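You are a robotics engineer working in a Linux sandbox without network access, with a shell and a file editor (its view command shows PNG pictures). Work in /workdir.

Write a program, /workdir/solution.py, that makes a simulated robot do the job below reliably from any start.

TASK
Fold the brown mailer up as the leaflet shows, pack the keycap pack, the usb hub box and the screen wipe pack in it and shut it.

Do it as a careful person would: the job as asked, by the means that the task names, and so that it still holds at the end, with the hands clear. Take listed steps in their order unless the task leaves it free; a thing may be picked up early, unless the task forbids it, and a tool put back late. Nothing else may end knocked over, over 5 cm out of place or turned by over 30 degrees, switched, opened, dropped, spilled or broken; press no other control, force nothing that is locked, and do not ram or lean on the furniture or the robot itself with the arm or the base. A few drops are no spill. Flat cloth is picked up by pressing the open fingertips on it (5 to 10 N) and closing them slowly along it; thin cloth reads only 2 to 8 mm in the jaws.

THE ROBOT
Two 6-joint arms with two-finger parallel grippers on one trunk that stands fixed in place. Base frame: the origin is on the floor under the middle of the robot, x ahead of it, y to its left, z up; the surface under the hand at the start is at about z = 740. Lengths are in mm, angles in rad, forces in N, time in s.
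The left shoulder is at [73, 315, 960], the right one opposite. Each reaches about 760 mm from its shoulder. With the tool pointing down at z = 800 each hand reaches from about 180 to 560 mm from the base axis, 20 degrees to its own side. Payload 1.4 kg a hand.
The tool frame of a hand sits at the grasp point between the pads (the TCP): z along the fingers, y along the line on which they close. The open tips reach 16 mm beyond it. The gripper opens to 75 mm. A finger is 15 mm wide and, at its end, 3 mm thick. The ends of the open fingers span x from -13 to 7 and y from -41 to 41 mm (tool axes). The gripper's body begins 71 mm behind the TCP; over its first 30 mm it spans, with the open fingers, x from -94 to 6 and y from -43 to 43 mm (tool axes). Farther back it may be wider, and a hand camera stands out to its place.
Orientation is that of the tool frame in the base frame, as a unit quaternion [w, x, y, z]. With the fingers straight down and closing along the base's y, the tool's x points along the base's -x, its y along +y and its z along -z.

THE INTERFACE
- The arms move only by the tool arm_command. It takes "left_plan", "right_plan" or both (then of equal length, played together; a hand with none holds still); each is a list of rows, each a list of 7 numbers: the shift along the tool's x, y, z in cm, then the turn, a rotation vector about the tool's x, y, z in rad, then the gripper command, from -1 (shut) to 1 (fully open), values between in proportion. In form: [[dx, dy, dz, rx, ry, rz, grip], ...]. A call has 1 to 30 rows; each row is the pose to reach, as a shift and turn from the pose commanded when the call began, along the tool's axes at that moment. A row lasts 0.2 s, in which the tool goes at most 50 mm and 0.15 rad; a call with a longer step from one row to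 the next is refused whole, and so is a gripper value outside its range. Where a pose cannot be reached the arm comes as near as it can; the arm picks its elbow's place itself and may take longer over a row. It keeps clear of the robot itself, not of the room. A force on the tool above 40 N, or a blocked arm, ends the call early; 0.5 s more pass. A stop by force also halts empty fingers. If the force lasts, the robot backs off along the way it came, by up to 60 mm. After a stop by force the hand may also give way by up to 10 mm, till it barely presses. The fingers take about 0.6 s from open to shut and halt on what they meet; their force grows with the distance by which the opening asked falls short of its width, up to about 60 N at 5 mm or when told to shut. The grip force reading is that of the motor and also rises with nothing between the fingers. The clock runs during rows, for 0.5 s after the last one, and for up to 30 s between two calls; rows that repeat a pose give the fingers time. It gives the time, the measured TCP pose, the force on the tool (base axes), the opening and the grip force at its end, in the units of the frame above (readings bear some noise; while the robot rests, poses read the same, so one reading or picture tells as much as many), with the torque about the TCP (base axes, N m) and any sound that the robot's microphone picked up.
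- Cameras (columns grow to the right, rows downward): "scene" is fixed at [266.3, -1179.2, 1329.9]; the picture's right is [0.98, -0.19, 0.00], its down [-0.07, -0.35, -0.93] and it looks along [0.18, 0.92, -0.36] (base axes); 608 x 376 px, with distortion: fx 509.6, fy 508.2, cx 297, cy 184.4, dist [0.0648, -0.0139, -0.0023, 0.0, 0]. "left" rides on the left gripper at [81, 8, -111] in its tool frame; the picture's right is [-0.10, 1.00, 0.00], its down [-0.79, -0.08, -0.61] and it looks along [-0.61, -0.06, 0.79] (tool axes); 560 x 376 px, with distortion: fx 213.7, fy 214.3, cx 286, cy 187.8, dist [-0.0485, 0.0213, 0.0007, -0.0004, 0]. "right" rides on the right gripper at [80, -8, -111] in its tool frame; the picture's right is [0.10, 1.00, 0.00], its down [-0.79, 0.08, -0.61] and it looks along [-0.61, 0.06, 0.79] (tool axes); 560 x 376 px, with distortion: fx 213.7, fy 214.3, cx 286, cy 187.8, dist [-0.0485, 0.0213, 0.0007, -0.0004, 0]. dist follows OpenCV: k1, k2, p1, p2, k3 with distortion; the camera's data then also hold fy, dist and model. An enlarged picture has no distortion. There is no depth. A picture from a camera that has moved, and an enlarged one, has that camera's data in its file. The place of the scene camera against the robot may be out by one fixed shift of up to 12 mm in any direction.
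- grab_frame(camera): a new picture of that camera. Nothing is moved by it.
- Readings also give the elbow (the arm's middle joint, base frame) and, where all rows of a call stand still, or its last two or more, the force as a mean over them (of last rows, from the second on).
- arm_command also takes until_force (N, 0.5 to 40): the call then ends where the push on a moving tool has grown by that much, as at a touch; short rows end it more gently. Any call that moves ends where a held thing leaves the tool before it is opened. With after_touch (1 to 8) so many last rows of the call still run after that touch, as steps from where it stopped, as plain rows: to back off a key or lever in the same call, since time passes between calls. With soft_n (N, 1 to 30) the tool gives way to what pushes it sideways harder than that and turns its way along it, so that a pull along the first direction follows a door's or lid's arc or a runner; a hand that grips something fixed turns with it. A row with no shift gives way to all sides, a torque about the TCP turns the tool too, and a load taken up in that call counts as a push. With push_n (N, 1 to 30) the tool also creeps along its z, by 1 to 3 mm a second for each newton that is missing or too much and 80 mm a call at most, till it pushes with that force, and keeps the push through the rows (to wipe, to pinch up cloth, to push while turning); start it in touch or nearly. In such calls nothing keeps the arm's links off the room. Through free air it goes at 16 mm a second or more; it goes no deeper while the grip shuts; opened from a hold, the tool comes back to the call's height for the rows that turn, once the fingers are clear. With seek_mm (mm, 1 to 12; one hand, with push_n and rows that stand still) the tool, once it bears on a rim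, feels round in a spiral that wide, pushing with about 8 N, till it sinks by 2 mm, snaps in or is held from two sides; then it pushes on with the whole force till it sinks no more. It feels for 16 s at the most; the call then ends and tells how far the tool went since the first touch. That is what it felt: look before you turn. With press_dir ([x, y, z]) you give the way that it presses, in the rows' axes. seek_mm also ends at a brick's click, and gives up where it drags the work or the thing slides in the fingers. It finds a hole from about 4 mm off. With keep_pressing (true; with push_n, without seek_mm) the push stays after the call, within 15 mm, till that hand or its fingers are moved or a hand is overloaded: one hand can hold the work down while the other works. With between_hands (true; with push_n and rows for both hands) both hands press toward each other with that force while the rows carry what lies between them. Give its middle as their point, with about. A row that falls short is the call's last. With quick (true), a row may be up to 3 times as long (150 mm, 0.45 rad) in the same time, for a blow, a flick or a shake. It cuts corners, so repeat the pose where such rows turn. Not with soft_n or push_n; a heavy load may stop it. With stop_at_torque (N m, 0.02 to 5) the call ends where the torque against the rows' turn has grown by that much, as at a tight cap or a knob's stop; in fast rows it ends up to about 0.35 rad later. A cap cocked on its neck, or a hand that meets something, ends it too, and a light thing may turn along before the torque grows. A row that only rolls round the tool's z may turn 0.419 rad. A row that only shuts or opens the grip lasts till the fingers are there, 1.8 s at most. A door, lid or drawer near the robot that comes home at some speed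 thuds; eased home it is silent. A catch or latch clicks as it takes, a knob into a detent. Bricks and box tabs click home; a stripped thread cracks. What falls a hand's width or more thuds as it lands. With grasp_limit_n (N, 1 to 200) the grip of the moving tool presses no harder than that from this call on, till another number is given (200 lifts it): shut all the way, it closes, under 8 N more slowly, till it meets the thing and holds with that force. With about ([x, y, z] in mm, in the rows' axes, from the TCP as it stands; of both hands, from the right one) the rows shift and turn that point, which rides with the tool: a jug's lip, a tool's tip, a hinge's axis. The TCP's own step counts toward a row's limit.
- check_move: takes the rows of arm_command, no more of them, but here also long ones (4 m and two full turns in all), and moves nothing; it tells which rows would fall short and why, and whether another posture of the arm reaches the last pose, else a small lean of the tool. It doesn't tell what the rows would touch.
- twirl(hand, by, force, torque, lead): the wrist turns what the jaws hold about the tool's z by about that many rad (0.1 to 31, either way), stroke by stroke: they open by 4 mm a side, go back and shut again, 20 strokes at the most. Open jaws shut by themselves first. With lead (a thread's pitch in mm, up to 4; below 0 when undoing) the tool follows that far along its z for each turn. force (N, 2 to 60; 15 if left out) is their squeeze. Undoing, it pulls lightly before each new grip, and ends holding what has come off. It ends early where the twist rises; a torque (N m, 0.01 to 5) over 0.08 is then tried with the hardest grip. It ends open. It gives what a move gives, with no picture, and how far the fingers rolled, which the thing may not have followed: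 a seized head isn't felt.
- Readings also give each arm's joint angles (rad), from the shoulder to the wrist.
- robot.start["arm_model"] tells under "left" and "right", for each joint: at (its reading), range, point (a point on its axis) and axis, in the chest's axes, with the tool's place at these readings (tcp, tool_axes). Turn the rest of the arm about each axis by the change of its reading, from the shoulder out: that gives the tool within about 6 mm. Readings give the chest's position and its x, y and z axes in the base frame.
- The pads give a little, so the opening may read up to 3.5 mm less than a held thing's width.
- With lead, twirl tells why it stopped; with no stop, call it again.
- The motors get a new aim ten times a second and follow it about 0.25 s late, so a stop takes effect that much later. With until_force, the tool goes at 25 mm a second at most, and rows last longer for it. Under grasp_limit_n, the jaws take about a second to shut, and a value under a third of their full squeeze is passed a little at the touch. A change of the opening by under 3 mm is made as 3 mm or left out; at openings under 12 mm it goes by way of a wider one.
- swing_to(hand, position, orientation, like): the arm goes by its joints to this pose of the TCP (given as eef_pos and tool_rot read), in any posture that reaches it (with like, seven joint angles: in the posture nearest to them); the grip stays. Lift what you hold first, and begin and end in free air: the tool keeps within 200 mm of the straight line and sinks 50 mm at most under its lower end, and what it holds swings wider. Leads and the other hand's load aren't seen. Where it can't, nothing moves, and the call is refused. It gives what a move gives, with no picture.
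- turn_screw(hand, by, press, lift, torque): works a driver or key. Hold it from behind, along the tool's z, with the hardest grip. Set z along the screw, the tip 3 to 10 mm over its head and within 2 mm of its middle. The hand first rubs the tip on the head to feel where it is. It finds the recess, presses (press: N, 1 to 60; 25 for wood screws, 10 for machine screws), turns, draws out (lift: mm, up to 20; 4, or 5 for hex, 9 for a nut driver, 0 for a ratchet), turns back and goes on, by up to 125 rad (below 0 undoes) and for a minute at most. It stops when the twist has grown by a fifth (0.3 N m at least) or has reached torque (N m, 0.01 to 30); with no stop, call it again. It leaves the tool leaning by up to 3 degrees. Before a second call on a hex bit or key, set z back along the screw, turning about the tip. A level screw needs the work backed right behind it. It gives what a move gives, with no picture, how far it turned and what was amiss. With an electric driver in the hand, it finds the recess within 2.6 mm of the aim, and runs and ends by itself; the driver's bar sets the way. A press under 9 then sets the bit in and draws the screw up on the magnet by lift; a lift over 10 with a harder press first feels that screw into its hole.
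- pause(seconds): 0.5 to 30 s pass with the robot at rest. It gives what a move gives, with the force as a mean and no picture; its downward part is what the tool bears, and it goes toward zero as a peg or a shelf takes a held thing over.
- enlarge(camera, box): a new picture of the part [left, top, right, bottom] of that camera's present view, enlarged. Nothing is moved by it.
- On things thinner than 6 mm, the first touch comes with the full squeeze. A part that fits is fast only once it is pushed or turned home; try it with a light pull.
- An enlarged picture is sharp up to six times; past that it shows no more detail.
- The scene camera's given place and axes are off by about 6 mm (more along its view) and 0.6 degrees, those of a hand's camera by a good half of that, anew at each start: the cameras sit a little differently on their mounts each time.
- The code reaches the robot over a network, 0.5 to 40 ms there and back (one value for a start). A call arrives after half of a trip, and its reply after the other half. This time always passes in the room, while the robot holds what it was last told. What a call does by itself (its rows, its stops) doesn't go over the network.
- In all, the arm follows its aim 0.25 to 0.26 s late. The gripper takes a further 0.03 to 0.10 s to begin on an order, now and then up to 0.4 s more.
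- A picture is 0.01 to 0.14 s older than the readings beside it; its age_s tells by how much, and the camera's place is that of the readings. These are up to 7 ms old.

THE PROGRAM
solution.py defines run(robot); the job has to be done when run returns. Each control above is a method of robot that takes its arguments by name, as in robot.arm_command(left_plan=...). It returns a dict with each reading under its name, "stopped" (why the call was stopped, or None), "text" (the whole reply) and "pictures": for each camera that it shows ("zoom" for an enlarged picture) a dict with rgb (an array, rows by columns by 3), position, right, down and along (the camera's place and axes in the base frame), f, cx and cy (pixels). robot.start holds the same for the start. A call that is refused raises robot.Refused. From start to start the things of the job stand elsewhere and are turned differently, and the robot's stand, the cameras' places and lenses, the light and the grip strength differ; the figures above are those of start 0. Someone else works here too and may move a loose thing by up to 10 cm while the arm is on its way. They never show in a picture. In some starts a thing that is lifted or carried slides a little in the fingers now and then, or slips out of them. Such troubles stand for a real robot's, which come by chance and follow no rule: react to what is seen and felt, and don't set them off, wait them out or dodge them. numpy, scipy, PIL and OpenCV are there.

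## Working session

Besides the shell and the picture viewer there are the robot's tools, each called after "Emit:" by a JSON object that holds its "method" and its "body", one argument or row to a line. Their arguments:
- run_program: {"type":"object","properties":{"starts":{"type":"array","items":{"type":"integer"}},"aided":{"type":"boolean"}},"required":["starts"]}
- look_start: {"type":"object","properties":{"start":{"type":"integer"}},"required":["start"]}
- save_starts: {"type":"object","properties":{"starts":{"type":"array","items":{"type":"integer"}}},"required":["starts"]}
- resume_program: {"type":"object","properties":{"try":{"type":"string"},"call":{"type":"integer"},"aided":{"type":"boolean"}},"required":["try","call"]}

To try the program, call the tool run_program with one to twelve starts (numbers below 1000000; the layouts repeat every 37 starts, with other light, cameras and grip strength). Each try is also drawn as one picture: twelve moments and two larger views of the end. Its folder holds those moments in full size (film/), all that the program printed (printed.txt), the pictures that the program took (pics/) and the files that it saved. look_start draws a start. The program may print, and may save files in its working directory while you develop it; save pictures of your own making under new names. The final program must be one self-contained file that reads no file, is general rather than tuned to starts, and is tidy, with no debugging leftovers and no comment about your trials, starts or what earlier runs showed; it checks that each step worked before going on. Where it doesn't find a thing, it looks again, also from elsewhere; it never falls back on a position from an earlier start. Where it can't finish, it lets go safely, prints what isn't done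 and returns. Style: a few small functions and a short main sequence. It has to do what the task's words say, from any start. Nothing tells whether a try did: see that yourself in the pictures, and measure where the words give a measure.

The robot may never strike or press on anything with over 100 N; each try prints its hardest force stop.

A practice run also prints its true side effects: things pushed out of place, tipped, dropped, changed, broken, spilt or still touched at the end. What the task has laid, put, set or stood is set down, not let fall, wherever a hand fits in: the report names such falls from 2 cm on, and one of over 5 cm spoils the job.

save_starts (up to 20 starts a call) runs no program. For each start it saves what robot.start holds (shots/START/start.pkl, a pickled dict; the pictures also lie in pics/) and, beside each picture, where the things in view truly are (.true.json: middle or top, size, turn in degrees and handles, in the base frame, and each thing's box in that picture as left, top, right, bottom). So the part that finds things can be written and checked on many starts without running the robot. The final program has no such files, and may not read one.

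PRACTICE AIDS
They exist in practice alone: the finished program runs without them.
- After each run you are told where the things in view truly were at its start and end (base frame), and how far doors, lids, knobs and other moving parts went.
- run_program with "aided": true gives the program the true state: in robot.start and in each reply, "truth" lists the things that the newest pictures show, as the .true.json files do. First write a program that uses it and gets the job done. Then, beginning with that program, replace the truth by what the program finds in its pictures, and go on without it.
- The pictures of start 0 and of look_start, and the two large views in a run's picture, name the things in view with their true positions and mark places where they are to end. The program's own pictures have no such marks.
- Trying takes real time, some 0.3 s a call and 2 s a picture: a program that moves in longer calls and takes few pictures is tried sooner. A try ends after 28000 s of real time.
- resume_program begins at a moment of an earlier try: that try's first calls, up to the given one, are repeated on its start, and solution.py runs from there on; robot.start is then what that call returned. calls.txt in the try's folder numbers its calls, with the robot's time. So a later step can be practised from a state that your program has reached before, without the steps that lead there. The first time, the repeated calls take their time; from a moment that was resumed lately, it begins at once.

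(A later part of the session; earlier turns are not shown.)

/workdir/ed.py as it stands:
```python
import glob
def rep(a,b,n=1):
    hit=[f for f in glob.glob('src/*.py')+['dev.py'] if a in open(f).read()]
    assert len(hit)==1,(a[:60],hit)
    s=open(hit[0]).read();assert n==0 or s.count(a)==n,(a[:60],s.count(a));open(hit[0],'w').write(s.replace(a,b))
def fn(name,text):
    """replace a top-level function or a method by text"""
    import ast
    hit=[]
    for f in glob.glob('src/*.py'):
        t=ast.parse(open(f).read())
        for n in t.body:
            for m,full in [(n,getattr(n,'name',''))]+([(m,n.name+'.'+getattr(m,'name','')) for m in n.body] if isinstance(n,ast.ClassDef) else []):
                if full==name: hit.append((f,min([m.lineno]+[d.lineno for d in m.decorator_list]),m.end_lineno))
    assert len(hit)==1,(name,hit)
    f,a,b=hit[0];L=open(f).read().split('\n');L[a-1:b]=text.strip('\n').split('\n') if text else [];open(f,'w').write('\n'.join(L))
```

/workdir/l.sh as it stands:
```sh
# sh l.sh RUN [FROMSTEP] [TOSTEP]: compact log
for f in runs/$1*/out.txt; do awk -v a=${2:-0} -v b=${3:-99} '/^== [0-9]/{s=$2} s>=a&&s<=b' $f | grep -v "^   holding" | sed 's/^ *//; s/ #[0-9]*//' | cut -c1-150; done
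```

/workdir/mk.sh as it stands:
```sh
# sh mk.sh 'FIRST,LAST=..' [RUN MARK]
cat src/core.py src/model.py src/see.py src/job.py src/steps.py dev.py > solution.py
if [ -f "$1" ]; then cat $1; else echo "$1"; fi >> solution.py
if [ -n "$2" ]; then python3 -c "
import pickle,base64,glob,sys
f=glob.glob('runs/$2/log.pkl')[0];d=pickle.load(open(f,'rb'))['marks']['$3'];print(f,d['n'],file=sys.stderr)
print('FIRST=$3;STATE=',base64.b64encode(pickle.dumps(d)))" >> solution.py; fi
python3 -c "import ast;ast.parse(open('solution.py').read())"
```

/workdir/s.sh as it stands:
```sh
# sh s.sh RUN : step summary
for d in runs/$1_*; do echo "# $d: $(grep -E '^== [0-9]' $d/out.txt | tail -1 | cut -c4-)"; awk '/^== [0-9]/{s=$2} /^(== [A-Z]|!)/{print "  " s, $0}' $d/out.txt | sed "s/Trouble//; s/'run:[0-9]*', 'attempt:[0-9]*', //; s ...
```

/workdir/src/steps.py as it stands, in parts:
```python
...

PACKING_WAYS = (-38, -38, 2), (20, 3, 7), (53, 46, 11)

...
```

```bash
cd /workdir && sh l.sh 076 14 17 | grep -v "^locate\|^wait\|^take"
```

```text
== 14 pack the screen wipe pack call 402 t=820
look 0 [374 -9 1] a=0.94 err[ 0.2 0.3 -0.3] F=90(91) B=91(91) Lid=-11(-11) T=59(57) lfe=90(90) lbe=90(90) lo=90(90) lt=90(86) li=90(94) lw=91(99) rfe=
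put_in L[8 308 179]e[-1 -1 -1]w0 R[72 -293 10]e[0 0 0]w49 B=91
put_in L[8 308 179]e[-2 0 -1]w0 R[74 -294 50]e[1 0 0]w49 scr[76 -293 48]9/1
put_in L[8 309 179]e[-2 0 -1]w0 R[-25 -31 76]e[-5 1 2]w49 scr[-23 -29 74]0/10
put_in R[6 -36 15]e[2 2 0]w49 M[3 1 0] scr[7 -33 15]0/9
release L[7 309 179]e[-2 0 -1]w0 R[4 -38 12]e[0 -3 -3]w56 scr[7 -34 11]0/0
put_in R[-58 -23 110]e[-2 -3 -6]w56 scr[6 -37 11]2/0
== 15 pack the usb hub box call 429 t=861
look 0 [376 -8 1] a=0.94 err[-0.8 -0.1 -0.2] F=90(91) B=92(91) Lid=-12(-11) T=58(57)
put_in R[-2 -291 178]e[-2 1 -2]w0 usb[59 415 9]-14/0
put_in L[56 416 49]e[1 0 -1]w39 R[-3 -292 178]e[-2 0 -2]w0 usb[58 415 49]-14/0
put_in L[-25 22 75]e[-4 5 -5]w39 usb[-25 22 74]-1/7
put_in L[4 9 17]e[0 6 -3]w39 R[-3 -292 179]e[-2 0 -1]w0 M[-1 0 1] scr[4 -39 11]3/0 usb[4 9 17]1/6
release L[1 5 17]e[-3 -1 -3]w46 scr[5 -47 11]4/0 usb[4 7 12]1/0
put_in L[-58 -3 119]e[-2 -6 -3]w46
== 16 pack the keycap pack call 456 t=906
look 0 [376 -8 1] a=0.94 err[ 0.7 0.4 -0.4] F=90(91) B=92(91) Lid=-12(-11) T=59(57)
put_in R[-3 -292 179]e[-1 1 -1]w0
put_in L[168 464 50]e[4 -2 0]w44 R[-4 -292 179]e[-2 0 -1]w0 key[169 468 49]-84/0
put_in L[-25 48 79]e[-5 4 -4]w44 key[-23 48 78]-0/15
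put_in L[5 45 24]e[1 -1 0]w44 M[0 -1 0] lw=95 scr[5 -49 11]4/0 usb[6 -1 12]2/0 key[7 45 23]2/15
release L[4 44 24]e[0 -5 0]w51 scr[5 -50 11]4/0 usb[7 -5 12]4/0 key[6 45 12]2/0
put_in L[-54 24 123]e[2 -3 -1]w51
== 17 shut the lid call 484 t=951
look 0 [375 -8 1] a=0.94 err[-0.5 0.8 -0.8] F=89(91) Lid=-13(-11) T=59(57)
look l [376 -8 1] a=0.88 err[ 0. 0.7 -0.8] F=90(91) B=92(91) Lid=-14(-11) T=60(57)
shut L[91 13 220]e[-2 -2 0]w46 R[-8 -91 68]e[2 0 -2]w0 scr[6 -49 11]4/0
shut L[-34 14 82]e[1 -1 -1]w46 Lid=66 T=110
shut L[-31 13 74]e[14 -2 0]w50 F=90 Lid=84 T=95
shut L[-34 18 65]e[-4 3 -4]w19f9 Lid=92 T=88
shut L[-30 16 105]e[0 1 -4]w20 usb[7 -3 12]4/0
look 0 [376 -9 1] a=0.97 err[ 0.5 0.3 -0.5] F=90(90) B=92(91) Lid=92(92) T=90(88)
== END call 519 t=1013
```

```bash
cd /workdir && cat > e.py <<'EOF'
from ed import *
rep("(-38, -38, 2), (20, 3, 7), (53, 46, 11)","(-35, -35, 3), (20, 4, 9), (54, 49, 11)")
EOF
python3 e.py && sh mk.sh "LAST=17"
```

```text
(no output)
```

Emit:
{"method": "run_program", "body": {
  "starts": [27,14,17,22],
  "aided": true
}}

```text
start 27: the program ran to its end; ended at 955 s after 496 calls; force stops 0; side effects: none; picture: runs/077_start27/film.png
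truly, at the start (base frame, mm): brown mailer middle [443.0, 89.0, 741.0], turned -72.0 degrees; keycap pack middle [496.0, 443.0, 749.0], turned 73.0 degrees; brown mailer inside top [447.0, 90.0, 743.0], turned -72.0 degrees; usb hub box middle [599.0, 349.0, 749.0], turned 87.0 degrees; screen wipe pack middle [429.0, -260.0, 748.0], turned 69.0 degrees; brown mailer right front ear middle [395.0, -47.0, 741.0], turned to -0.0 degrees (shut 90.0, open 0.0); brown mailer front wall middle [360.0, 63.0, 741.0], turned to 0.0 degrees (shut 90.0, open 0.0); brown mailer right outer wall middle [481.0, -30.0, 741.0], turned to -0.0 degrees (shut 90.0, open 0.0); brown mailer right wall top middle [492.0, -63.0, 741.0], turned to 0.0 degrees (shut 90.0, open 0.0); brown mailer left front ear middle [326.0, 173.0, 741.0], turned to -0.0 degrees (shut 90.0, open 0.0); brown mailer right inner wall middle [502.0, -96.0, 741.0], turned to 0.0 degrees (shut 90.0, open 0.0); brown mailer left outer wall middle [405.0, 208.0, 741.0], turned to -0.0 degrees (shut 90.0, open 0.0); brown mailer right back ear middle [561.0, 6.0, 741.0], turned to 0.0 degrees (shut 90.0, open 0.0); brown mailer back wall middle [527.0, 116.0, 741.0], turned to -0.0 degrees (shut 90.0, open 0.0); brown mailer left inner wall middle [385.0, 274.0, 741.0], turned to 0.0 degrees (shut 90.0, open 0.0); brown mailer left wall top middle [395.0, 242.0, 741.0], turned to 0.0 degrees (shut 90.0, open 0.0)
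truly, at the end (base frame, mm): brown mailer middle [400.0, -46.0, 741.0], turned -89.0 degrees; keycap pack middle [496.0, 443.0, 749.0], turned 73.0 degrees; brown mailer inside top [404.0, -46.0, 743.0], turned -89.0 degrees; usb hub box middle [374.0, 496.0, 749.0], turned 27.0 degrees; screen wipe pack middle [502.0, -320.0, 748.0], turned 12.0 degrees; brown mailer right lid wing middle [455.0, -150.0, 860.0], turned to 1.2 degrees (shut 90.0, open 0.0); brown mailer tuck flap middle [446.0, -45.0, 942.0], turned to -0.0 degrees (shut 90.0, open 0.0); brown mailer right wall top middle [402.0, -136.0, 805.0], turned to 90.4 degrees (shut 90.0, open 0.0); brown mailer lid middle [453.0, -45.0, 859.0], turned to 6.5 degrees (shut 90.0, open 0.0); brown mailer left lid wing middle [452.0, 60.0, 860.0], turned to 0.2 degrees (shut 90.0, open 0.0); brown mailer right inner wall middle [402.0, -132.0, 773.0], turned to 89.0 degrees (shut 90.0, open 0.0); brown mailer right outer wall middle [402.0, -139.0, 773.0], turned to 89.6 degrees (shut 90.0, open 0.0); brown mailer front wall middle [344.0, -47.0, 773.0], turned to 90.3 degrees (shut 90.0, open 0.0); brown mailer right back ear middle [434.0, -135.0, 772.0], turned to 89.5 degrees (shut 90.0, open 0.0); brown mailer back wall middle [458.0, -45.0, 773.0], turned to 88.6 degrees (shut 90.0, open 0.0); brown mailer left front ear middle [367.0, 46.0, 772.0], turned to 85.4 degrees (shut 90.0, open 0.0)
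truly, parts that move: brown mailer right front ear turns from 90 (shut) to 0 (open) degrees: -0 at the start, -10.9 to 144.9 on the way, 89.5 at the end; brown mailer front wall turns from 90 (shut) to 0 (open) degrees: 0 at the start, 0 to 140.2 on the way, 90.3 at the end; brown mailer right outer wall turns from 90 (shut) to 0 (open) degrees: -0 at the start, -0 to 90.3 on the way, 89.6 at the end; brown mailer right wall top turns from 90 (shut) to 0 (open) degrees: 0 at the start, -0.5 to 90.4 on the way, 90.4 at the end; brown mailer left front ear turns from 90 (shut) to 0 (open) degrees: -0 at the start, -10.9 to 143.6 on the way, 85.4 at the end; brown mailer right inner wall turns from 90 (shut) to 0 (open) degrees: 0 at the start, -0.5 to 110.9 on the way, 89 at the end; brown mailer left outer wall turns from 90 (shut) to 0 (open) degrees: -0 at the start, -0 to 10.8 on the way, 0.1 at the end; brown mailer right back ear turns from 90 (shut) to 0 (open) degrees: 0 at the start, -14.9 to 145.1 on the way, 89.5 at the end

start 14: the program ran to its end; ended at 1017 s after 536 calls; force stops 0; side effects: none; picture: runs/077_start14/film.png
truly, at the start (base frame, mm): brown mailer middle [391.0, -1.0, 741.0], turned -85.0 degrees; keycap pack middle [450.0, 319.0, 749.0], turned -15.0 degrees; brown mailer inside top [395.0, -1.0, 743.0], turned -85.0 degrees; usb hub box middle [552.0, 203.0, 749.0], turned -135.0 degrees; screen wipe pack middle [459.0, -332.0, 748.0], turned -82.0 degrees; brown mailer right front ear middle [314.0, -123.0, 741.0], turned to -0.0 degrees (shut 90.0, open 0.0); brown mailer right outer wall middle [402.0, -126.0, 741.0], turned to -0.0 degrees (shut 90.0, open 0.0); brown mailer front wall middle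 [304.0, -9.0, 741.0], turned to -0.0 degrees (shut 90.0, open 0.0); brown mailer right wall top middle [404.0, -161.0, 741.0], turned to 0.0 degrees (shut 90.0, open 0.0); brown mailer right inner wall middle [407.0, -195.0, 741.0], turned to 0.0 degrees (shut 90.0, open 0.0); brown mailer right back ear middle [487.0, -109.0, 741.0], turned to 0.0 degrees (shut 90.0, open 0.0); brown mailer back wall middle [479.0, 6.0, 741.0], turned to -0.0 degrees (shut 90.0, open 0.0); brown mailer left front ear middle [295.0, 106.0, 741.0], turned to -0.0 degrees (shut 90.0, open 0.0); brown mailer left outer wall middle [381.0, 123.0, 741.0], turned to -0.0 degrees (shut 90.0, open 0.0); brown mailer right lid wing middle [574.0, -92.0, 741.0], turned to 0.0 degrees (shut 90.0, open 0.0); brown mailer left wall top middle [378.0, 158.0, 741.0], turned to 0.0 degrees (shut 90.0, open 0.0)
truly, at the end (base frame, mm): brown mailer middle [372.0, 1.0, 741.0], turned -87.0 degrees; brown mailer left wall top middle [367.0, 92.0, 805.0], turned to 84.1 degrees (shut 90.0, open 0.0); brown mailer right wall top middle [376.0, -89.0, 805.0], turned to 84.3 degrees (shut 90.0, open 0.0); brown mailer left outer wall middle [367.0, 95.0, 773.0], turned to 89.6 degrees (shut 90.0, open 0.0); brown mailer left inner wall middle [368.0, 88.0, 774.0], turned to 95.2 degrees (shut 90.0, open 0.0); brown mailer right outer wall middle [376.0, -92.0, 773.0], turned to 89.6 degrees (shut 90.0, open 0.0); brown mailer right inner wall middle [376.0, -85.0, 774.0], turned to 95.0 degrees (shut 90.0, open 0.0); brown mailer lid middle [372.0, 1.0, 802.0], turned to 91.5 degrees (shut 90.0, open 0.0); brown mailer front wall middle [315.0, -1.0, 773.0], turned to 89.5 degrees (shut 90.0, open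 0.0)
truly, parts that move: brown mailer right front ear turns from 90 (shut) to 0 (open) degrees: -0 at the start, -12.1 to 141.6 on the way, 89.5 at the end; brown mailer right outer wall turns from 90 (shut) to 0 (open) degrees: -0 at the start, -0.1 to 90.4 on the way, 89.6 at the end; brown mailer front wall turns from 90 (shut) to 0 (open) degrees: -0 at the start, -0 to 140.7 on the way, 89.5 at the end; brown mailer right wall top turns from 90 (shut) to 0 (open) degrees: 0 at the start, -0.3 to 84.5 on the way, 84.3 at the end; brown mailer right inner wall turns from 90 (shut) to 0 (open) degrees: 0 at the start, 0 to 102.7 on the way, 95 at the end; brown mailer right back ear turns from 90 (shut) to 0 (open) degrees: 0 at the start, -14.3 to 145 on the way, 90.1 at the end; brown mailer back wall turns from 90 (shut) to 0 (open) degrees: -0 at the start, -0 to 91.1 on the way, 90.8 at the end; brown mailer left front ear turns from 90 (shut) to 0 (open) degrees: -0 at the start, -12.1 to 144.2 on the way, 89.5 at the end

start 17: the program ran to its end; ended at 926 s after 466 calls; force stops 1, the hardest at 48 N; side effects: none; picture: runs/077_start17/film.png
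truly, at the start (base frame, mm): brown mailer middle [300.0, -132.0, 741.0], turned -70.0 degrees; keycap pack middle [249.0, 213.0, 749.0], turned 20.0 degrees; brown mailer inside top [304.0, -131.0, 743.0], turned -70.0 degrees; usb hub box middle [436.0, 147.0, 749.0], turned 71.0 degrees; screen wipe pack middle [332.0, -454.0, 748.0], turned 136.0 degrees; brown mailer right wall top middle [354.0, -283.0, 741.0], turned to 0.0 degrees (shut 90.0, open 0.0); brown mailer right inner wall middle [366.0, -315.0, 741.0], turned to 0.0 degrees (shut 90.0, open 0.0); brown mailer left wall top middle [245.0, 18.0, 741.0], turned to 0.0 degrees (shut 90.0, open 0.0); brown mailer left outer wall middle [257.0, -15.0, 741.0], turned to -0.0 degrees (shut 90.0, open 0.0); brown mailer left inner wall middle [234.0, 50.0, 741.0], turned to 0.0 degrees (shut 90.0, open 0.0); brown mailer right outer wall middle [342.0, -250.0, 741.0], turned to -0.0 degrees (shut 90.0, open 0.0); brown mailer left back ear middle [342.0, 5.0, 741.0], turned to 0.0 degrees (shut 90.0, open 0.0); brown mailer right back ear middle [420.0, -211.0, 741.0], turned to 0.0 degrees (shut 90.0, open 0.0); brown mailer right front ear middle [257.0, -270.0, 741.0], turned to -0.0 degrees (shut 90.0, open 0.0); brown mailer left front ear middle [179.0, -54.0, 741.0], turned to -0.0 degrees (shut 90.0, open 0.0); brown mailer left lid wing middle [428.0, 26.0, 741.0], turned to 0.0 degrees (shut 90.0, open 0.0)
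truly, at the end (base frame, mm): brown mailer middle [366.0, 8.0, 741.0], turned -89.0 degrees; keycap pack middle [302.0, 312.0, 749.0], turned -55.0 degrees; brown mailer inside top [370.0, 8.0, 743.0], turned -89.0 degrees; usb hub box middle [481.0, 289.0, 749.0], turned -10.0 degrees; screen wipe pack middle [332.0, -454.0, 748.0], turned 136.0 degrees; brown mailer left lid wing middle [427.0, 114.0, 859.0], turned to 1.0 degrees (shut 90.0, open 0.0); brown mailer tuck flap middle [428.0, 8.0, 942.0], turned to -0.0 degrees (shut 90.0, open 0.0); brown mailer left front ear middle [328.0, 106.0, 774.0], turned to 68.6 degrees (shut 90.0, open 0.0); brown mailer lid middle [429.0, 8.0, 859.0], turned to 6.9 degrees (shut 90.0, open 0.0); brown mailer front wall middle [306.0, 7.0, 773.0], turned to 84.4 degrees (shut 90.0, open 0.0); brown mailer left back ear middle [399.0, 100.0, 774.0], turned to 85.6 degrees (shut 90.0, open 0.0); brown mailer left outer wall middle [364.0, 133.0, 742.0], turned to 0.4 degrees (shut 90.0, open 0.0); brown mailer left wall top middle [364.0, 167.0, 742.0], turned to 0.6 degrees (shut 90.0, open 0.0); brown mailer back wall middle [426.0, 8.0, 773.0], turned to 83.5 degrees (shut 90.0, open 0.0); brown mailer right wall top middle [367.0, -129.0, 792.0], turned to 30.3 degrees (shut 90.0, open 0.0); brown mailer right inner wall middle [367.0, -105.0, 814.0], turned to 64.1 degrees (shut 90.0, open 0.0)
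truly, parts that move: brown mailer right wall top turns from 90 (shut) to 0 (open) degrees: 0 at the start, -0.3 to 73.7 on the way, 30.3 at the end; brown mailer right inner wall turns from 90 (shut) to 0 (open) degrees: 0 at the start, 0 to 110.2 on the way, 64.1 at the end; brown mailer left wall top turns from 90 (shut) to 0 (open) degrees: 0 at the start, 0 to 1 on the way, 0.6 at the end; brown mailer left outer wall turns from 90 (shut) to 0 (open) degrees: -0 at the start, -0 to 14.9 on the way, 0.4 at the end; brown mailer left inner wall turns from 90 (shut) to 0 (open) degrees: 0 at the start, 0 to 1 on the way, 0.7 at the end; brown mailer right outer wall turns from 90 (shut) to 0 (open) degrees: -0 at the start, -0.1 to 90.4 on the way, 48.4 at the end; brown mailer left back ear turns from 90 (shut) to 0 (open) degrees: 0 at the start, -14.6 to 144.5 on the way, 85.6 at the end; brown mailer right back ear turns from 90 (shut) to 0 (open) degrees: 0 at the start, -14.6 to 145.9 on the way, 84.9 at the end

start 22: the program ran to its end; ended at 944 s after 481 calls; force stops 0; side effects: none; picture: runs/077_start22/film.png
truly, at the start (base frame, mm): brown mailer middle [364.0, -45.0, 741.0], turned -126.0 degrees; keycap pack middle [312.0, 177.0, 749.0], turned 174.0 degrees; brown mailer inside top [367.0, -47.0, 743.0], turned -126.0 degrees; usb hub box middle [451.0, 283.0, 749.0], turned -73.0 degrees; screen wipe pack middle [393.0, -349.0, 748.0], turned -38.0 degrees; brown mailer right outer wall middle [290.0, -146.0, 741.0], turned to -0.0 degrees (shut 90.0, open 0.0); brown mailer left front ear middle [362.0, 99.0, 741.0], turned to -0.0 degrees (shut 90.0, open 0.0); brown mailer right wall top middle [269.0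, -174.0, 741.0], turned to 0.0 degrees (shut 90.0, open 0.0); brown mailer right front ear middle [226.0, -86.0, 741.0], turned to -0.0 degrees (shut 90.0, open 0.0); brown mailer right back ear middle [366.0, -189.0, 741.0], turned to 0.0 degrees (shut 90.0, open 0.0); brown mailer front wall middle [293.0, 7.0, 741.0], turned to 0.0 degrees (shut 90.0, open 0.0); brown mailer right inner wall middle [249.0, -201.0, 741.0], turned to 0.0 degrees (shut 90.0, open 0.0); brown mailer back wall middle [435.0, -97.0, 741.0], turned to -0.0 degrees (shut 90.0, open 0.0); brown mailer left wall top middle [458.0, 84.0, 741.0], turned to 0.0 degrees (shut 90.0, open 0.0); brown mailer left inner wall middle [479.0, 112.0, 741.0], turned to 0.0 degrees (shut 90.0, open 0.0); brown mailer left outer wall middle [438.0, 56.0, 741.0], turned to -0.0 degrees (shut 90.0, open 0.0)
truly, at the end (base frame, mm): brown mailer middle [369.0, -37.0, 741.0], turned -91.0 degrees; keycap pack middle [318.0, 308.0, 749.0], turned 123.0 degrees; brown mailer inside top [373.0, -37.0, 743.0], turned -91.0 degrees; usb hub box middle [477.0, 304.0, 749.0], turned -8.0 degrees; screen wipe pack middle [387.0, -377.0, 748.0], turned -1.0 degrees; brown mailer right lid wing middle [419.0, -143.0, 860.0], turned to 1.0 degrees (shut 90.0, open 0.0); brown mailer tuck flap middle [414.0, -38.0, 941.0], turned to -0.0 degrees (shut 90.0, open 0.0); brown mailer right wall top middle [367.0, -127.0, 804.0], turned to 92.7 degrees (shut 90.0, open 0.0); brown mailer lid middle [422.0, -38.0, 859.0], turned to 7.0 degrees (shut 90.0, open 0.0); brown mailer right inner wall middle [367.0, -123.0, 773.0], turned to 86.6 degrees (shut 90.0, open 0.0); brown mailer right outer wall middle [367.0, -130.0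, 773.0], turned to 89.6 degrees (shut 90.0, open 0.0); brown mailer front wall middle [313.0, -36.0, 773.0], turned to 90.3 degrees (shut 90.0, open 0.0); brown mailer back wall middle [427.0, -38.0, 773.0], turned to 88.6 degrees (shut 90.0, open 0.0); brown mailer left wall top middle [372.0, 96.0, 793.0], turned to 51.5 degrees (shut 90.0, open 0.0); brown mailer left lid wing middle [425.0, 67.0, 860.0], turned to -0.8 degrees (shut 90.0, open 0.0); brown mailer left inner wall middle [372.0, 65.0, 804.0], turned to 64.6 degrees (shut 90.0, open 0.0)
truly, parts that move: brown mailer right outer wall turns from 90 (shut) to 0 (open) degrees: -0 at the start, -0.1 to 90.4 on the way, 89.6 at the end; brown mailer left front ear turns from 90 (shut) to 0 (open) degrees: -0 at the start, -11.2 to 144.1 on the way, 86.8 at the end; brown mailer right wall top turns from 90 (shut) to 0 (open) degrees: 0 at the start, -0.3 to 92.7 on the way, 92.7 at the end; brown mailer right front ear turns from 90 (shut) to 0 (open) degrees: -0 at the start, -11.2 to 146.9 on the way, 89.5 at the end; brown mailer right back ear turns from 90 (shut) to 0 (open) degrees: 0 at the start, -11.6 to 144.7 on the way, 89.5 at the end; brown mailer front wall turns from 90 (shut) to 0 (open) degrees: 0 at the start, 0 to 140.3 on the way, 90.3 at the end; brown mailer right inner wall turns from 90 (shut) to 0 (open) degrees: 0 at the start, 0 to 109.7 on the way, 86.6 at the end; brown mailer back wall turns from 90 (shut) to 0 (open) degrees: -0 at the start, -0 to 90 on the way, 88.6 at the end
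```

```bash
cd /workdir && sh s.sh 077; grep -h sites runs/077*/out.txt
```

```text
# runs/077_start14: 17 shut the lid call 501 t=954
 1   9 ! STOPPED 308 stopped in row 29 (right hand): the held thing left the tool; the commanded pose is now the measured one
 1   9 ! 311 heard: click, click
 1   10 ! STOPPED 336 stopped in row 29 (left hand): the held thing left the tool; the commanded pose is now the measured one
 1   10 ! STOPPED 342 stopped in row 6 (left hand): the held thing left the tool; the commanded pose is now the measured one
 1   10 ! STOPPED 343 stopped in row 1 (left hand): the held thing left the tool; the commanded pose is now the measured one
 1   10 ! STOPPED 346 stopped in row 7 (left hand): the held thing left the tool; the commanded pose is now the measured one
 1   10 ! 346 heard: click, click
 1   13 ! STOPPED 412 stopped in row 7 (right hand): the held thing left the tool; the commanded pose is now the measured one
 1   17 END call 536 t=1017
# runs/077_start17: 9 roll the side walls in call 304 t=576
 1   9 ! STOPPED 332 stopped in row 29 (right hand): the held thing left the tool; the commanded pose is now the measured one
 1   9 ! STOPPED 338 stopped in row 8 (right hand): the force on the tool passed its limit at 48 N (the readings are from after the
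 1   9 RETRY (stopped in row 8 (right hand): the force on the tool passed its limit at 48 N (the readings are from after the stop); the commanded pose is now the measured on
 2   9 RETRY (the tabs did not click) [fold_side:1122]
 1   9 RETRY (the mailer does not look as expected) [fold_side:1116, lift_side:1067, look:611, look:700]
 1   9 FAIL (the mailer does not look as expected) [fold_side:1116, lift_side:1067, look:611, look:700]
# runs/077_start22: 10 roll the side walls in call 355 t=685
 1   9 ! STOPPED 342 stopped in row 30 (right hand): the held thing left the tool; the commanded pose is now the measured one
 1   9 ! STOPPED 344 stopped in row 7 (right hand): the held thing left the tool; the commanded pose is now the measured one
 1   9 ! STOPPED 348 stopped in row 6 (right hand): the held thing left the tool; the commanded pose is now the measured one
 1   9 ! STOPPED 349 stopped in row 1 (right hand): the held thing left the tool; the commanded pose is now the measured one
 1   9 ! 353 heard: click, click
 2   10 RETRY (the side wall did not come off the table) [fold_side:1118]
 1   10 ! STOPPED 436 stopped in row 30 (left hand): the held thing left the tool; the commanded pose is now the measured one
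 1   10 ! STOPPED 437 stopped in row 2 (left hand): the held thing left the tool; the commanded pose is now the measured one
 1   10 ! STOPPED 439 stopped in row 7 (left hand): the held thing left the tool; the commanded pose is now the measured one
 1   10 RETRY (the tabs did not click) [fold_side:1122]
 1   10 RETRY (the mailer does not look as expected) [fold_side:1116, lift_side:1067, look:611, look:700]
 1   10 FAIL (the mailer does not look as expected) [fold_side:1116, lift_side:1067, look:611, look:700]
# runs/077_start27: 10 roll the side walls in call 406 t=797
 2   9 RETRY (the side wall did not come off the table) [fold_side:1118]
 1   9 ! STOPPED 402 stopped in row 7 (right hand): the held thing left the tool; the commanded pose is now the measured one
 1   9 ! 404 heard: click, click
 1   10 RETRY (the tabs did not click) [fold_side:1122]
 3   10 RETRY (the mailer does not look as expected) [fold_side:1112, __enter__:141, holding:648, look:611, look:700]
 1   10 FAIL (the mailer does not look as expected) [fold_side:1112, __enter__:141, holding:648, look:611, look:700]
 sites [360 0 4] [370 0 0] edge 294.0
 sites [298 0 20] [370 0 0] edge 200.0
 sites [335 0 0] [370 0 0] edge 228.0
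 sites [376 112 15] [386 0 0] edge 318.0
```

```bash
cd /workdir; sed -i 's|/^(== \[A-Z\]\|!)/|/^(== [A-Z]\|!)/\&\&!/held thing left\|heard: click/|' s.sh; cat s.sh; for s in 14 17; do echo "### $s"; sh l.sh 077_start$s 9 10 | grep -v "held thing" | head -42 | cut -c1-130; done
```

```text
# sh s.sh RUN : step summary
for d in runs/$1_*; do echo "# $d: $(grep -E '^== [0-9]' $d/out.txt | tail -1 | cut -c4-)"; awk '/^== [0-9]/{s=$2} /^(== [A-Z]|!)/&&!/held thing left|heard: click/{print "  " s, $0}' $d/out.txt | sed "s/Trouble//; s/'run:[0-9]*', 'attempt:[0-9]*', //; s/approached as far as the arm can//; s/== //; s/'//g" | cut -c1-170 | uniq -c | cut -c6-; done
### 14
== 9 roll the side walls in call 280 t=538
look r [372 -1 0] a=0.97 err[-0.1 0.8 -0. ] F=88(90) B=69(70) Lid=8(7)
nudge_back L[-59 59 40]e[-1 3 -3]w3 R[111 -170 124]e[-1 0 -1]w0 M[0 -1 0]
nudge_back R[21 -171 151]e[1 -1 1]w0 B=85
look r [371 -1 0] a=0.95 err[-1.1 1. -0.1] B=86(85) Lid=7(7)
pry L[-58 59 40]e[-1 3 -3]w3 R[-7 -209 32]e[-2 -1 -1]w49 M[1 -1 0]
pry R[-7 -210 7]e[-2 -3 -1]w49
pry R[-6 -200 7]e[-1 -1 -1]w50
pry R[-6 -200 7]e[-1 -1 -1]w49
pry R[-6 -179 67]e[-1 -9 -4]w49 ri=16 rt=37
wait R[-6 -176 70]e[-1 -7 -1]w49 rt=40
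pry R[-7 -207 52]e[-2 0 -1]w49 ri=5 rt=20
look r [373 0 1] a=0.95 err[1.1 1.9 0.4] F=89(90) Lid=7(7) rt=24(20)
roll_side L[-60 58 40]e[-1 3 -3]w3 R[-6 -233 52]e[-1 0 -1]w0 M[-1 -2 0]
roll_side R[-6 -216 10]e[-1 -2 -2]w0
roll_side L[-59 58 40]e[0 3 -3]w3f19 R[16 -89 18]e[4 -1 4]w16 M[0 -1 0] B=86 rbe=89 rfe=90 ri=100 ro=89 rt=72
latch_side L[-59 58 40]e[0 3 -3]w3 R[16 -91 22]e[0 -1 0]w10.8 rbe=90 ri=103 ro=90 rt=76
! 311 heard: click, click
latch_side R[14 -91 20]e[-2 -2 -2]w10.8 B=88 ri=96 rt=84
latch_side R[-5 -125 101]e[0 0 1]w30 ri=95
== 10 roll the side walls in call 313 t=621
look l [375 -3 0] a=0.94 err[ 0.7 -0.4 0.2] F=91(90) B=89(88) Lid=6(7) rfe=90(90) rbe=90(90) ro=90(90) rt=90(84) ri=90(95)
pry L[-10 214 30]e[-5 6 -3]w49 R[-58 -52 43]e[3 0 0]w3 M[-1 1 0]/1
pry L[-11 212 6]e[-6 5 -2]w49f12 B=89
pry L[-12 209 6]e[-7 11 -2]w50f8
pry L[-11 209 6]e[-6 11 -2]w49f10
pry L[-11 187 58]e[-6 17 -13]w50 M[-1 1 0] B=88 F=89 li=18 lt=25
wait L[-11 185 60]e[-6 16 -11]w49 li=20 lt=26
pry L[-11 212 47]e[-6 5 -6]w49 R[-59 -52 43]e[3 0 0]w3 li=8 lt=11
look l [374 -3 0] a=0.93 err[-0.2 -1. 0.2] F=90(89) B=89(88) Lid=5(7) lt=18(11)
roll_side L[-9 240 47]e[-4 3 -1]w0 R[-58 -53 43]e[3 0 0]w3 M[0 1 0]
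roll_side L[-13 221 4]e[-8 4 -3]w0
roll_side L[12 90 14]e[0 2 0]w16 R[-57 -53 43]e[3 0 0]w3f13 M[1 0 -1] lbe=90 lfe=90 li=105 lo=90 lt=70
latch_side L[15 91 21]e[-1 1 -1]w11.3 R[-57 -53 43]e[3 0 0]w3 li=108 lt=69
latch_side L[16 92 21]e[0 2 -1]w11.1 M[1 0 0]
latch_side L[15 92 18]e[-1 2 -4]w10.8 R[-58 -52 43]e[2 0 0]w3 M[0 1 0]/1 B=89 F=90 li=109
latch_side L[16 92 22]e[0 2 0]w13 li=108 lt=70
latch_side L[16 93 22]e[0 3 0]w8.9 R[-58 -52 43]e[2 0 0]w3f11 B=88 li=110 lt=71
latch_side L[16 92 22]e[0 3 0]w10.5 R[-58 -52 43]e[2 0 0]w3 B=89 lt=69
! 346 heard: click, click
latch_side L[12 91 18]e[-4 1 -4]w10.0 R[-58 -52 43]e[3 0 0]w3f10 B=90 li=95 lt=85
latch_side L[-3 126 99]e[1 1 -1]w30 R[-58 -52 43]e[3 0 0]w3 lt=84
### 17
== 9 roll the side walls in call 304 t=576
look r [373 2 1] a=0.97 err[-1. 1.3 0.3] F=88(88) B=69(69) Lid=7(7)
nudge_back L[-58 56 42]e[0 2 -1]w3 R[110 -170 124]e[-2 0 -1]w0 M[1 -1 0]
nudge_back R[19 -170 150]e[-1 0 0]w0 B=85
look r [374 4 1] a=0.97 err[ 0.2 2.7 -0.2] F=88(88) B=86(85) Lid=6(7)
pry L[-60 54 42]e[0 2 -1]w3 R[-7 -207 32]e[-2 2 -1]w49 M[0 -3 0]
pry R[-9 -207 7]e[-4 0 -1]w49f9
pry R[-9 -205 6]e[-4 -6 -2]w49
pry R[-9 -204 6]e[-4 -6 -2]w49
pry L[-60 55 42]e[0 2 -1]w3 R[-8 -184 63]e[-3 -14 -8]w49 M[0 -2 0] ri=19 rt=30
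wait R[-7 -182 65]e[-2 -12 -6]w49 ri=21
pry R[-3 -206 52]e[2 1 -1]w49 ri=9 rt=14
look r [374 1 2] a=0.92 err[-0.2 -0.4 1. ] F=88(88) B=86(85) Lid=7(7) rt=22(14) ri=0(9)
roll_side L[-59 58 42]e[0 2 -1]w3 R[-8 -232 49]e[-3 1 -2]w0 M[0 0 -1]
roll_side L[-59 58 42]e[0 3 -1]w3 R[-10 -215 6]e[-5 0 -4]w0
roll_side L[-60 58 42]e[-1 3 -1]w3f13 R[16 -88 20]e[4 0 6]w16 M[1 1 0] B=86 F=87 rbe=90 rfe=90 ri=99 ro=90 rt=73
latch_side L[-60 58 42]e[-1 3 -1]w3 R[16 -89 22]e[0 0 0]w11.2 ri=109 rt=69
latch_side R[13 -89 19]e[-3 1 -3]w11.4 M[0 1 -1] F=88
latch_side R[15 -90 21]e[-1 0 -1]w11.4 F=87
latch_side R[16 -90 22]e[0 -1 0]w10.9
! STOPPED 338 stopped in row 8 (right hand): the force on the tool passed its limit at 48 N (the readings are from after the
latch_side L[-57 57 44]e[2 1 1]w3 R[15 -90 16]e[-1 -1 -6]w11.4 ri=110
== RETRY Trouble('stopped in row 8 (right hand): the force on the tool passed its limit at 48 N (the readings are from after the s
let_go L[-61 91 169]e[-2 0 -1]w23 R[16 -90 16]e[0 0 0]w10.9 M[0 0 -1] F=85
let_go L[-62 92 169]e[0 0 0]w23 R[-25 -91 170]e[1 0 0]w31 B=85
look 0 [375 3 1] a=0.95 err[0.6 0.7 0.2] F=86(85) Lid=7(7) rfe=90(90) rbe=90(90) ro=90(90) rt=90(69) ri=90(110)
look r [373 2 0] a=0.97 err[0.7 1.5 0.1] F=88(89) B=86(85) Lid=6(7) rt=90(69) ri=90(110)
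pry L[-58 54 43]e[1 2 0]w3 R[-6 -208 32]e[-1 1 -1]w48 M[-1 -1 0] F=89 ri=109
pry L[-58 55 43]e[1 2 0]w3 R[-8 -209 7]e[-3 -2 -1]w48
pry R[-8 -205 6]e[-3 -6 -2]w49 rt=70
pry
pry R[-13 -160 69]e[-8 10 -2]w48
wait rbe=87 rfe=87 ri=65 ro=52 rt=49
pry L[-59 55 43]e[0 2 0]w3 R[-4 -207 53]e[1 -1 0]w48
look r [376 -4 1] a=0.81 err[ 3.6 -5.1 1. ] F=85(89) B=90(85) Lid=4(7) ro=90(52) rt=22(49) ri=90(65)
roll_side L[-61 63 43]e[0 3 0]w3 R[-12 -92 24]e[-7 -28 -19]w0 M[-3 6 0] B=84 rbe=90 rfe=91 ri=64 ro=90 rt=51
roll_side L[-61 65 43]e[0 5 0]w3 R[-3 -88 9]e[2 -45 -24]w0 M[-2 9 0] rbe=89 rfe=89 ro=88
roll_side L[-57 68 43]e[4 8 0]w3 R[16 -74 47]e[4 14 33]w61f20 M[5 16 3] B=85 F=88 rbe=110 rfe=87 ri=101 ro=68 rt=15
latch_side R[17 -74 47]e[1 16 25]w61f16 rbe=108 ro=67
latch_side R[17 -74 47]e[1 16 25]w61f14 B=86 ri=102
latch_side R[17 -74 47]e[1 16 25]w61f13
latch_side R[17 -74 47]e[1 15 25]w61f13 rbe=107 ro=66
```

```bash
cd /workdir && echo "### 22"; sh l.sh 077_start22 10 10 | grep -v "held thing\|let_go" | head -48 | cut -c1-130; echo "### 27"; sh l.sh 077_start27 9 10 | grep -v "held thing\|let_go" | cut -c1-130 | head -72
```

```text
### 22
== 10 roll the side walls in call 355 t=685
look l [371 -2 0] a=0.91 err[-0.3 -0.6 0.4] F=89(90) B=89(88) Lid=7(8) rfe=90(90) rbe=90(90) ro=90(90) rt=90(88) ri=90(92)
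pry L[-10 213 30]e[-5 4 -3]w49 R[-55 -55 44]e[3 -2 1]w2 M[0 1 0] B=88
pry L[-10 212 6]e[-5 5 -2]w48f8 R[-55 -55 43]e[3 -2 0]w2
pry L[-10 200 6]e[-5 2 -2]w49
pry
pry L[-13 168 67]e[-8 -2 -4]w49 R[-55 -55 44]e[3 -2 1]w2 lo=1
wait L[-13 167 67]e[-8 -2 -4]w49 lfe=85
pry L[-7 210 51]e[-2 3 -2]w49
look l [371 -3 0] a=0.90 err[-0.4 -1.4 -0.2] F=89(90) B=87(88) Lid=3(8) lt=1(-0)
== RETRY Trouble('the side wall did not come off the table') ['fold_side:1118']
look 0 [368 -5 2] a=0.96 err[-0.6 0.1 0.7] F=89(89) B=91(88) Lid=3(8)
look l [369 1 1] a=0.91 err[ 0. -1.6 1. ] F=89(90) B=91(88) Lid=3(8)
pry L[-9 208 32]e[-4 0 -1]w49 R[-58 -56 41]e[-2 -1 -2]w2 M[0 2 -1] B=89 lo=0
pry L[-9 209 7]e[-4 2 -1]w49 R[-58 -56 41]e[-1 -1 -2]w2
pry L[-9 202 6]e[-4 3 -2]w50
pry L[-9 201 6]e[-4 3 -2]w50
pry L[-15 160 67]e[-10 -10 -4]w49
wait
pry L[-3 206 53]e[2 -1 0]w49
look l [370 1 0] a=0.87 err[ 0.6 -1.9 0.4] F=90(90) B=88(88) Lid=-2(8) lt=-0(-0)
== RETRY Trouble('the side wall did not come off the table') ['fold_side:1118']
look 0 [364 -10 0] a=0.87 err[0.8 1.3 1.1] F=88(90) B=97(88) Lid=-6(8)
look l [371 -3 0] a=0.92 err[ 0.1 -1.4 0.8] F=89(90) B=91(88) Lid=3(8)
pry L[-7 211 32]e[-2 2 -1]w49 R[-57 -56 42]e[1 -4 -1]w2 M[0 1 -1] B=89
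pry L[-8 208 6]e[-3 2 -2]w49f9
pry L[-7 198 7]e[-2 0 -1]w49
pry L[-8 198 6]e[-3 0 -2]w49
pry L[-3 175 68]e[2 6 -3]w49 B=88 li=15 lo=12 lt=22
wait L[-3 173 69]e[2 3 -2]w49 lt=26
pry L[-5 206 52]e[0 -1 -1]w49 R[-57 -56 42]e[0 -4 -1]w2 B=89 li=1 lo=0 lt=11
look l [373 -4 0] a=0.87 err[ 1.6 -2.8 0.7] F=87(90) B=89(88) Lid=-3(8) lt=10(11)
roll_side L[-7 244 47]e[-2 0 -1]w0 R[-59 -55 42]e[1 -4 -1]w2 M[-2 3 -1] B=88
roll_side L[-9 226 3]e[-4 2 -3]w0 li=0
roll_side L[17 88 19]e[5 0 5]w15 R[-59 -56 39]e[0 -5 -4]w2f27 M[-1 3 -1] lfe=90 li=102 lo=90 lt=71
latch_side L[16 89 21]e[0 -1 -1]w11.0 R[-60 -55 40]e[0 -4 -3]w2f27 M[-1 3 -1]/1 B=89 li=108 lt=70
latch_side L[15 89 20]e[-1 0 -2]w10.8 R[-60 -55 39]e[-1 -4 -4]w2 B=90 F=91 li=109 lt=69
latch_side L[14 90 22]e[-2 0 0]w11.0
latch_side L[16 91 19]e[0 2 -3]w11.0 R[-60 -55 39]e[-1 -5 -4]w2 B=89 F=90
latch_side L[17 90 22]e[1 1 0]w11.2
latch_side L[14 89 20]e[-2 -1 -2]w11.2 R[-61 -55 39]e[-1 -5 -4]w2
latch_side L[-4 122 103]e[0 -3 3]w30 R[-61 -55 39]e[-1 -4 -4]w2 lw=-1 lt=70
== RETRY Trouble('the tabs did not click') ['fold_side:1122']
look 0 [355 -38 -2] a=0.90 err[ 0.1 -0.2 0.1] F=90(90) B=89(88) Lid=6(7) lfe=90(90) lbe=90(90) lo=90(90) lt=90(52) li=90(65)
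look l [371 -1 0] a=0.85 err[-0.6 1.6 0.4] F=90(90) B=90(88) Lid=5(7) lt=90(52) li=90(65)
pry L[-8 207 32]e[-3 -1 -1]w49 R[-56 -59 42]e[1 -4 -1]w2 M[1 -1 0]/1 lo=51
pry L[-8 208 7]e[-3 1 -1]w49f8 R[-56 -58 42]e[1 -4 -1]w2
pry L[-8 195 7]e[-3 -4 -1]w49 B=89 lbe=89
### 27
== 9 roll the side walls in call 310 t=594
look r [386 -1 0] a=0.97 err[ 2.1 -0.4 0.2] F=90(90) B=69(69) Lid=7(7)
nudge_back L[-56 58 41]e[1 2 -2]w2 R[112 -171 124]e[0 -1 -1]w0 M[-2 0 0]
nudge_back R[19 -169 151]e[-1 1 1]w0 B=86 F=91
look r [386 0 0] a=0.96 err[1.9 0.9 0.2] F=88(91) B=86(86) Lid=6(7)
pry L[-56 57 41]e[1 2 -2]w2 R[-4 -212 32]e[1 -3 -1]w49 M[-2 -1 0]
pry R[-8 -209 7]e[-3 -2 -1]w49
pry R[-6 -202 7]e[-1 -3 -1]w50
pry
pry R[-11 -166 69]e[-6 4 -2]w49 B=85 ro=1
wait R[-11 -165 69]e[-6 4 -2]w49
pry L[-56 56 41]e[1 2 -2]w2 R[-4 -206 53]e[1 1 0]w49 B=86
look r [388 -2 0] a=0.96 err[ 4.4 -1.5 0.8] F=89(91) B=87(86) Lid=6(7) rt=1(-0)
== RETRY Trouble('the side wall did not come off the table') ['fold_side:1118']
look 0 [386 -1 -1] a=0.98 err[ 1.8 -1. 0.1] F=85(84) B=87(85) Lid=6(7) lfe=85(72)
look r [384 0 -1] a=0.96 err[1.2 1. 0.3] F=89(90) B=84(83) Lid=5(7) lfe=85(72)
nudge_back L[-55 55 43]e[0 0 0]w2 R[111 -171 124]e[-1 -1 -1]w0 M[-1 -1 0]
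nudge_back R[18 -168 151]e[-2 2 1]w0 B=86
look r [385 -1 -1] a=0.96 err[ 2. -0.2 0.2] F=88(90) B=86(86) lfe=85(72)
pry L[-56 56 43]e[0 0 0]w2 R[-8 -208 31]e[-3 1 -2]w49 M[-2 0 0] ro=0
pry L[-56 55 43]e[0 0 0]w2 R[-8 -209 7]e[-3 -2 -1]w49
pry R[-8 -204 7]e[-3 -5 -1]w50 M[-1 0 0]
pry
pry R[-13 -159 69]e[-8 11 -2]w49 B=85
wait L[-56 56 43]e[0 0 0]w2 R[-13 -158 70]e[-8 12 -2]w49
pry R[-5 -205 54]e[0 1 1]w49 B=86
look r [388 -3 0] a=0.96 err[ 3.7 -1.6 0.9] F=89(90) B=87(86) Lid=6(7) lfe=85(72) rt=1(1)
== RETRY Trouble('the side wall did not come off the table') ['fold_side:1118']
look 0 [385 1 -1] a=0.97 err[ 2.4 -0.6 0.4] F=85(84) B=87(85) Lid=5(7) lfe=85(69)
look r [385 -2 0] a=0.96 err[ 1.2 -0.4 0.3] F=89(90) B=84(83) Lid=5(7) lfe=85(69)
pry L[-55 59 42]e[1 1 -1]w2 R[-8 -210 33]e[-3 -1 0]w49 M[-1 0 0]
pry L[-55 59 42]e[1 2 -1]w2 R[-9 -208 7]e[-4 -2 0]w49
pry L[-55 58 42]e[1 1 -1]w2 R[-9 -204 7]e[-4 -6 -1]w49
pry R[-9 -204 7]e[-4 -5 -1]w49
pry R[-9 -165 67]e[-4 4 -4]w49 M[0 0 0] ri=10 ro=26 rt=11
wait R[-10 -164 69]e[-5 5 -2]w49 ro=28
pry R[-5 -207 53]e[0 0 0]w49 ri=1 ro=12 rt=1
look r [390 -2 1] a=0.87 err[ 4.8 -0.1 2. ] F=89(90) B=85(83) Lid=7(7) lfe=85(69) ro=0(12) rt=23(1)
roll_side L[-58 60 42]e[1 1 -1]w2 R[-8 -233 52]e[-3 0 -1]w0 M[-5 0 -2]
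roll_side R[-8 -221 7]e[-3 -7 -4]w0 ro=11
roll_side L[-57 59 43]e[1 0 0]w2 R[17 -88 19]e[5 0 5]w16 M[-4 1 -1] B=84 rbe=90 rfe=90 ri=99 ro=90 rt=73
latch_side L[-60 59 42]e[-2 1 -1]w2f17 R[16 -91 21]e[0 -1 -1]w9.2 M[-4 0 -1]/1 ri=111 rt=69
! 404 heard: click, click
latch_side L[-60 59 42]e[-1 0 -1]w2 R[13 -90 19]e[-3 0 -3]w10.8 M[-4 0 -1] B=88 ri=94 rt=86
latch_side R[-4 -125 101]e[1 -1 1]w30
== 10 roll the side walls in call 406 t=797
look l [390 -1 1] a=0.96 err[ 3.8 -2.9 1.2] F=89(90) B=89(88) Lid=8(7) lfe=85(69) rfe=90(90) rbe=90(90) ro=90(90) rt=90(86) ri=90(
pry L[-9 212 33]e[-4 3 0]w49 R[-59 -54 42]e[2 -1 -1]w2 M[-4 3 -1]/1 B=89
pry L[-10 212 7]e[-5 5 -1]w49
pry L[-10 205 7]e[-5 6 -1]w49
pry L[-11 204 7]e[-6 5 -1]w49
pry L[-7 176 65]e[-2 7 -6]w49 M[-4 3 -1] B=88 F=89 li=15 lo=10 lt=28
wait L[-9 172 66]e[-4 2 -5]w49 lfe=70 li=14 lo=11 lt=30
pry L[-8 210 51]e[-3 3 -2]w49 li=1 lo=0 lt=14
look l [388 0 0] a=0.94 err[ 1.7 -2.4 0.7] F=90(89) Lid=7(7) lfe=85(70) lt=14(14)
roll_side L[-10 242 46]e[-5 1 -2]w0 R[-56 -55 42]e[2 -1 -1]w2 M[-2 2 -1]
roll_side L[-11 224 4]e[-6 3 -2]w0
roll_side L[9 91 10]e[-3 3 -4]w16 R[-57 -55 42]e[2 -1 -1]w2 lfe=86 li=-1 lt=16
latch_side L[9 91 17]e[-7 2 -5]w11.0 lbe=88 lfe=87
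latch_side L[9 94 18]e[-7 4 -4]w11.0 lbe=87 lfe=86
latch_side L[14 90 22]e[-2 0 0]w11.0 lbe=91 lfe=90
latch_side L[10 94 18]e[-6 4 -4]w11.0 R[-56 -55 42]e[2 0 -1]w2 lbe=87 lfe=85
latch_side L[11 92 19]e[-5 3 -3]w11.0 lfe=86
latch_side L[11 94 19]e[-5 4 -3]w11.0
latch_side L[-5 127 99]e[-1 2 -1]w30
== RETRY Trouble('the tabs did not click') ['fold_side:1122']
look 0 [388 3 1] a=0.86 err[2.7 1.7 1.1] F=91(90) B=89(88) Lid=6(7) lfe=90(86) lbe=90(87) lo=90(0) lt=90(16) li=90(-1)
look l [386 0 0] a=0.49 err[-4.1 -0.7 0.6] lo=90(0) lt=90(16) li=90(-1)
== RETRY Trouble('the mailer does not look as expected') ['fold_side:1112', '__enter__:141', 'holding:648', 'look:611', 'look:700'
look 0 [389 -11 1] a=0.85 err[2.2 1.3 1.1] F=91(91) Lid=6(7) lo=90(0) lt=90(16) li=90(-1)
look l [386 0 0] a=0.51 err[-1. 2.1 1. ] lo=90(0) lt=90(16) li=90(-1)
== RETRY Trouble('the mailer does not look as expected') ['fold_side:1112', '__enter__:141', 'holding:648', 'look:611', 'look:700'
```

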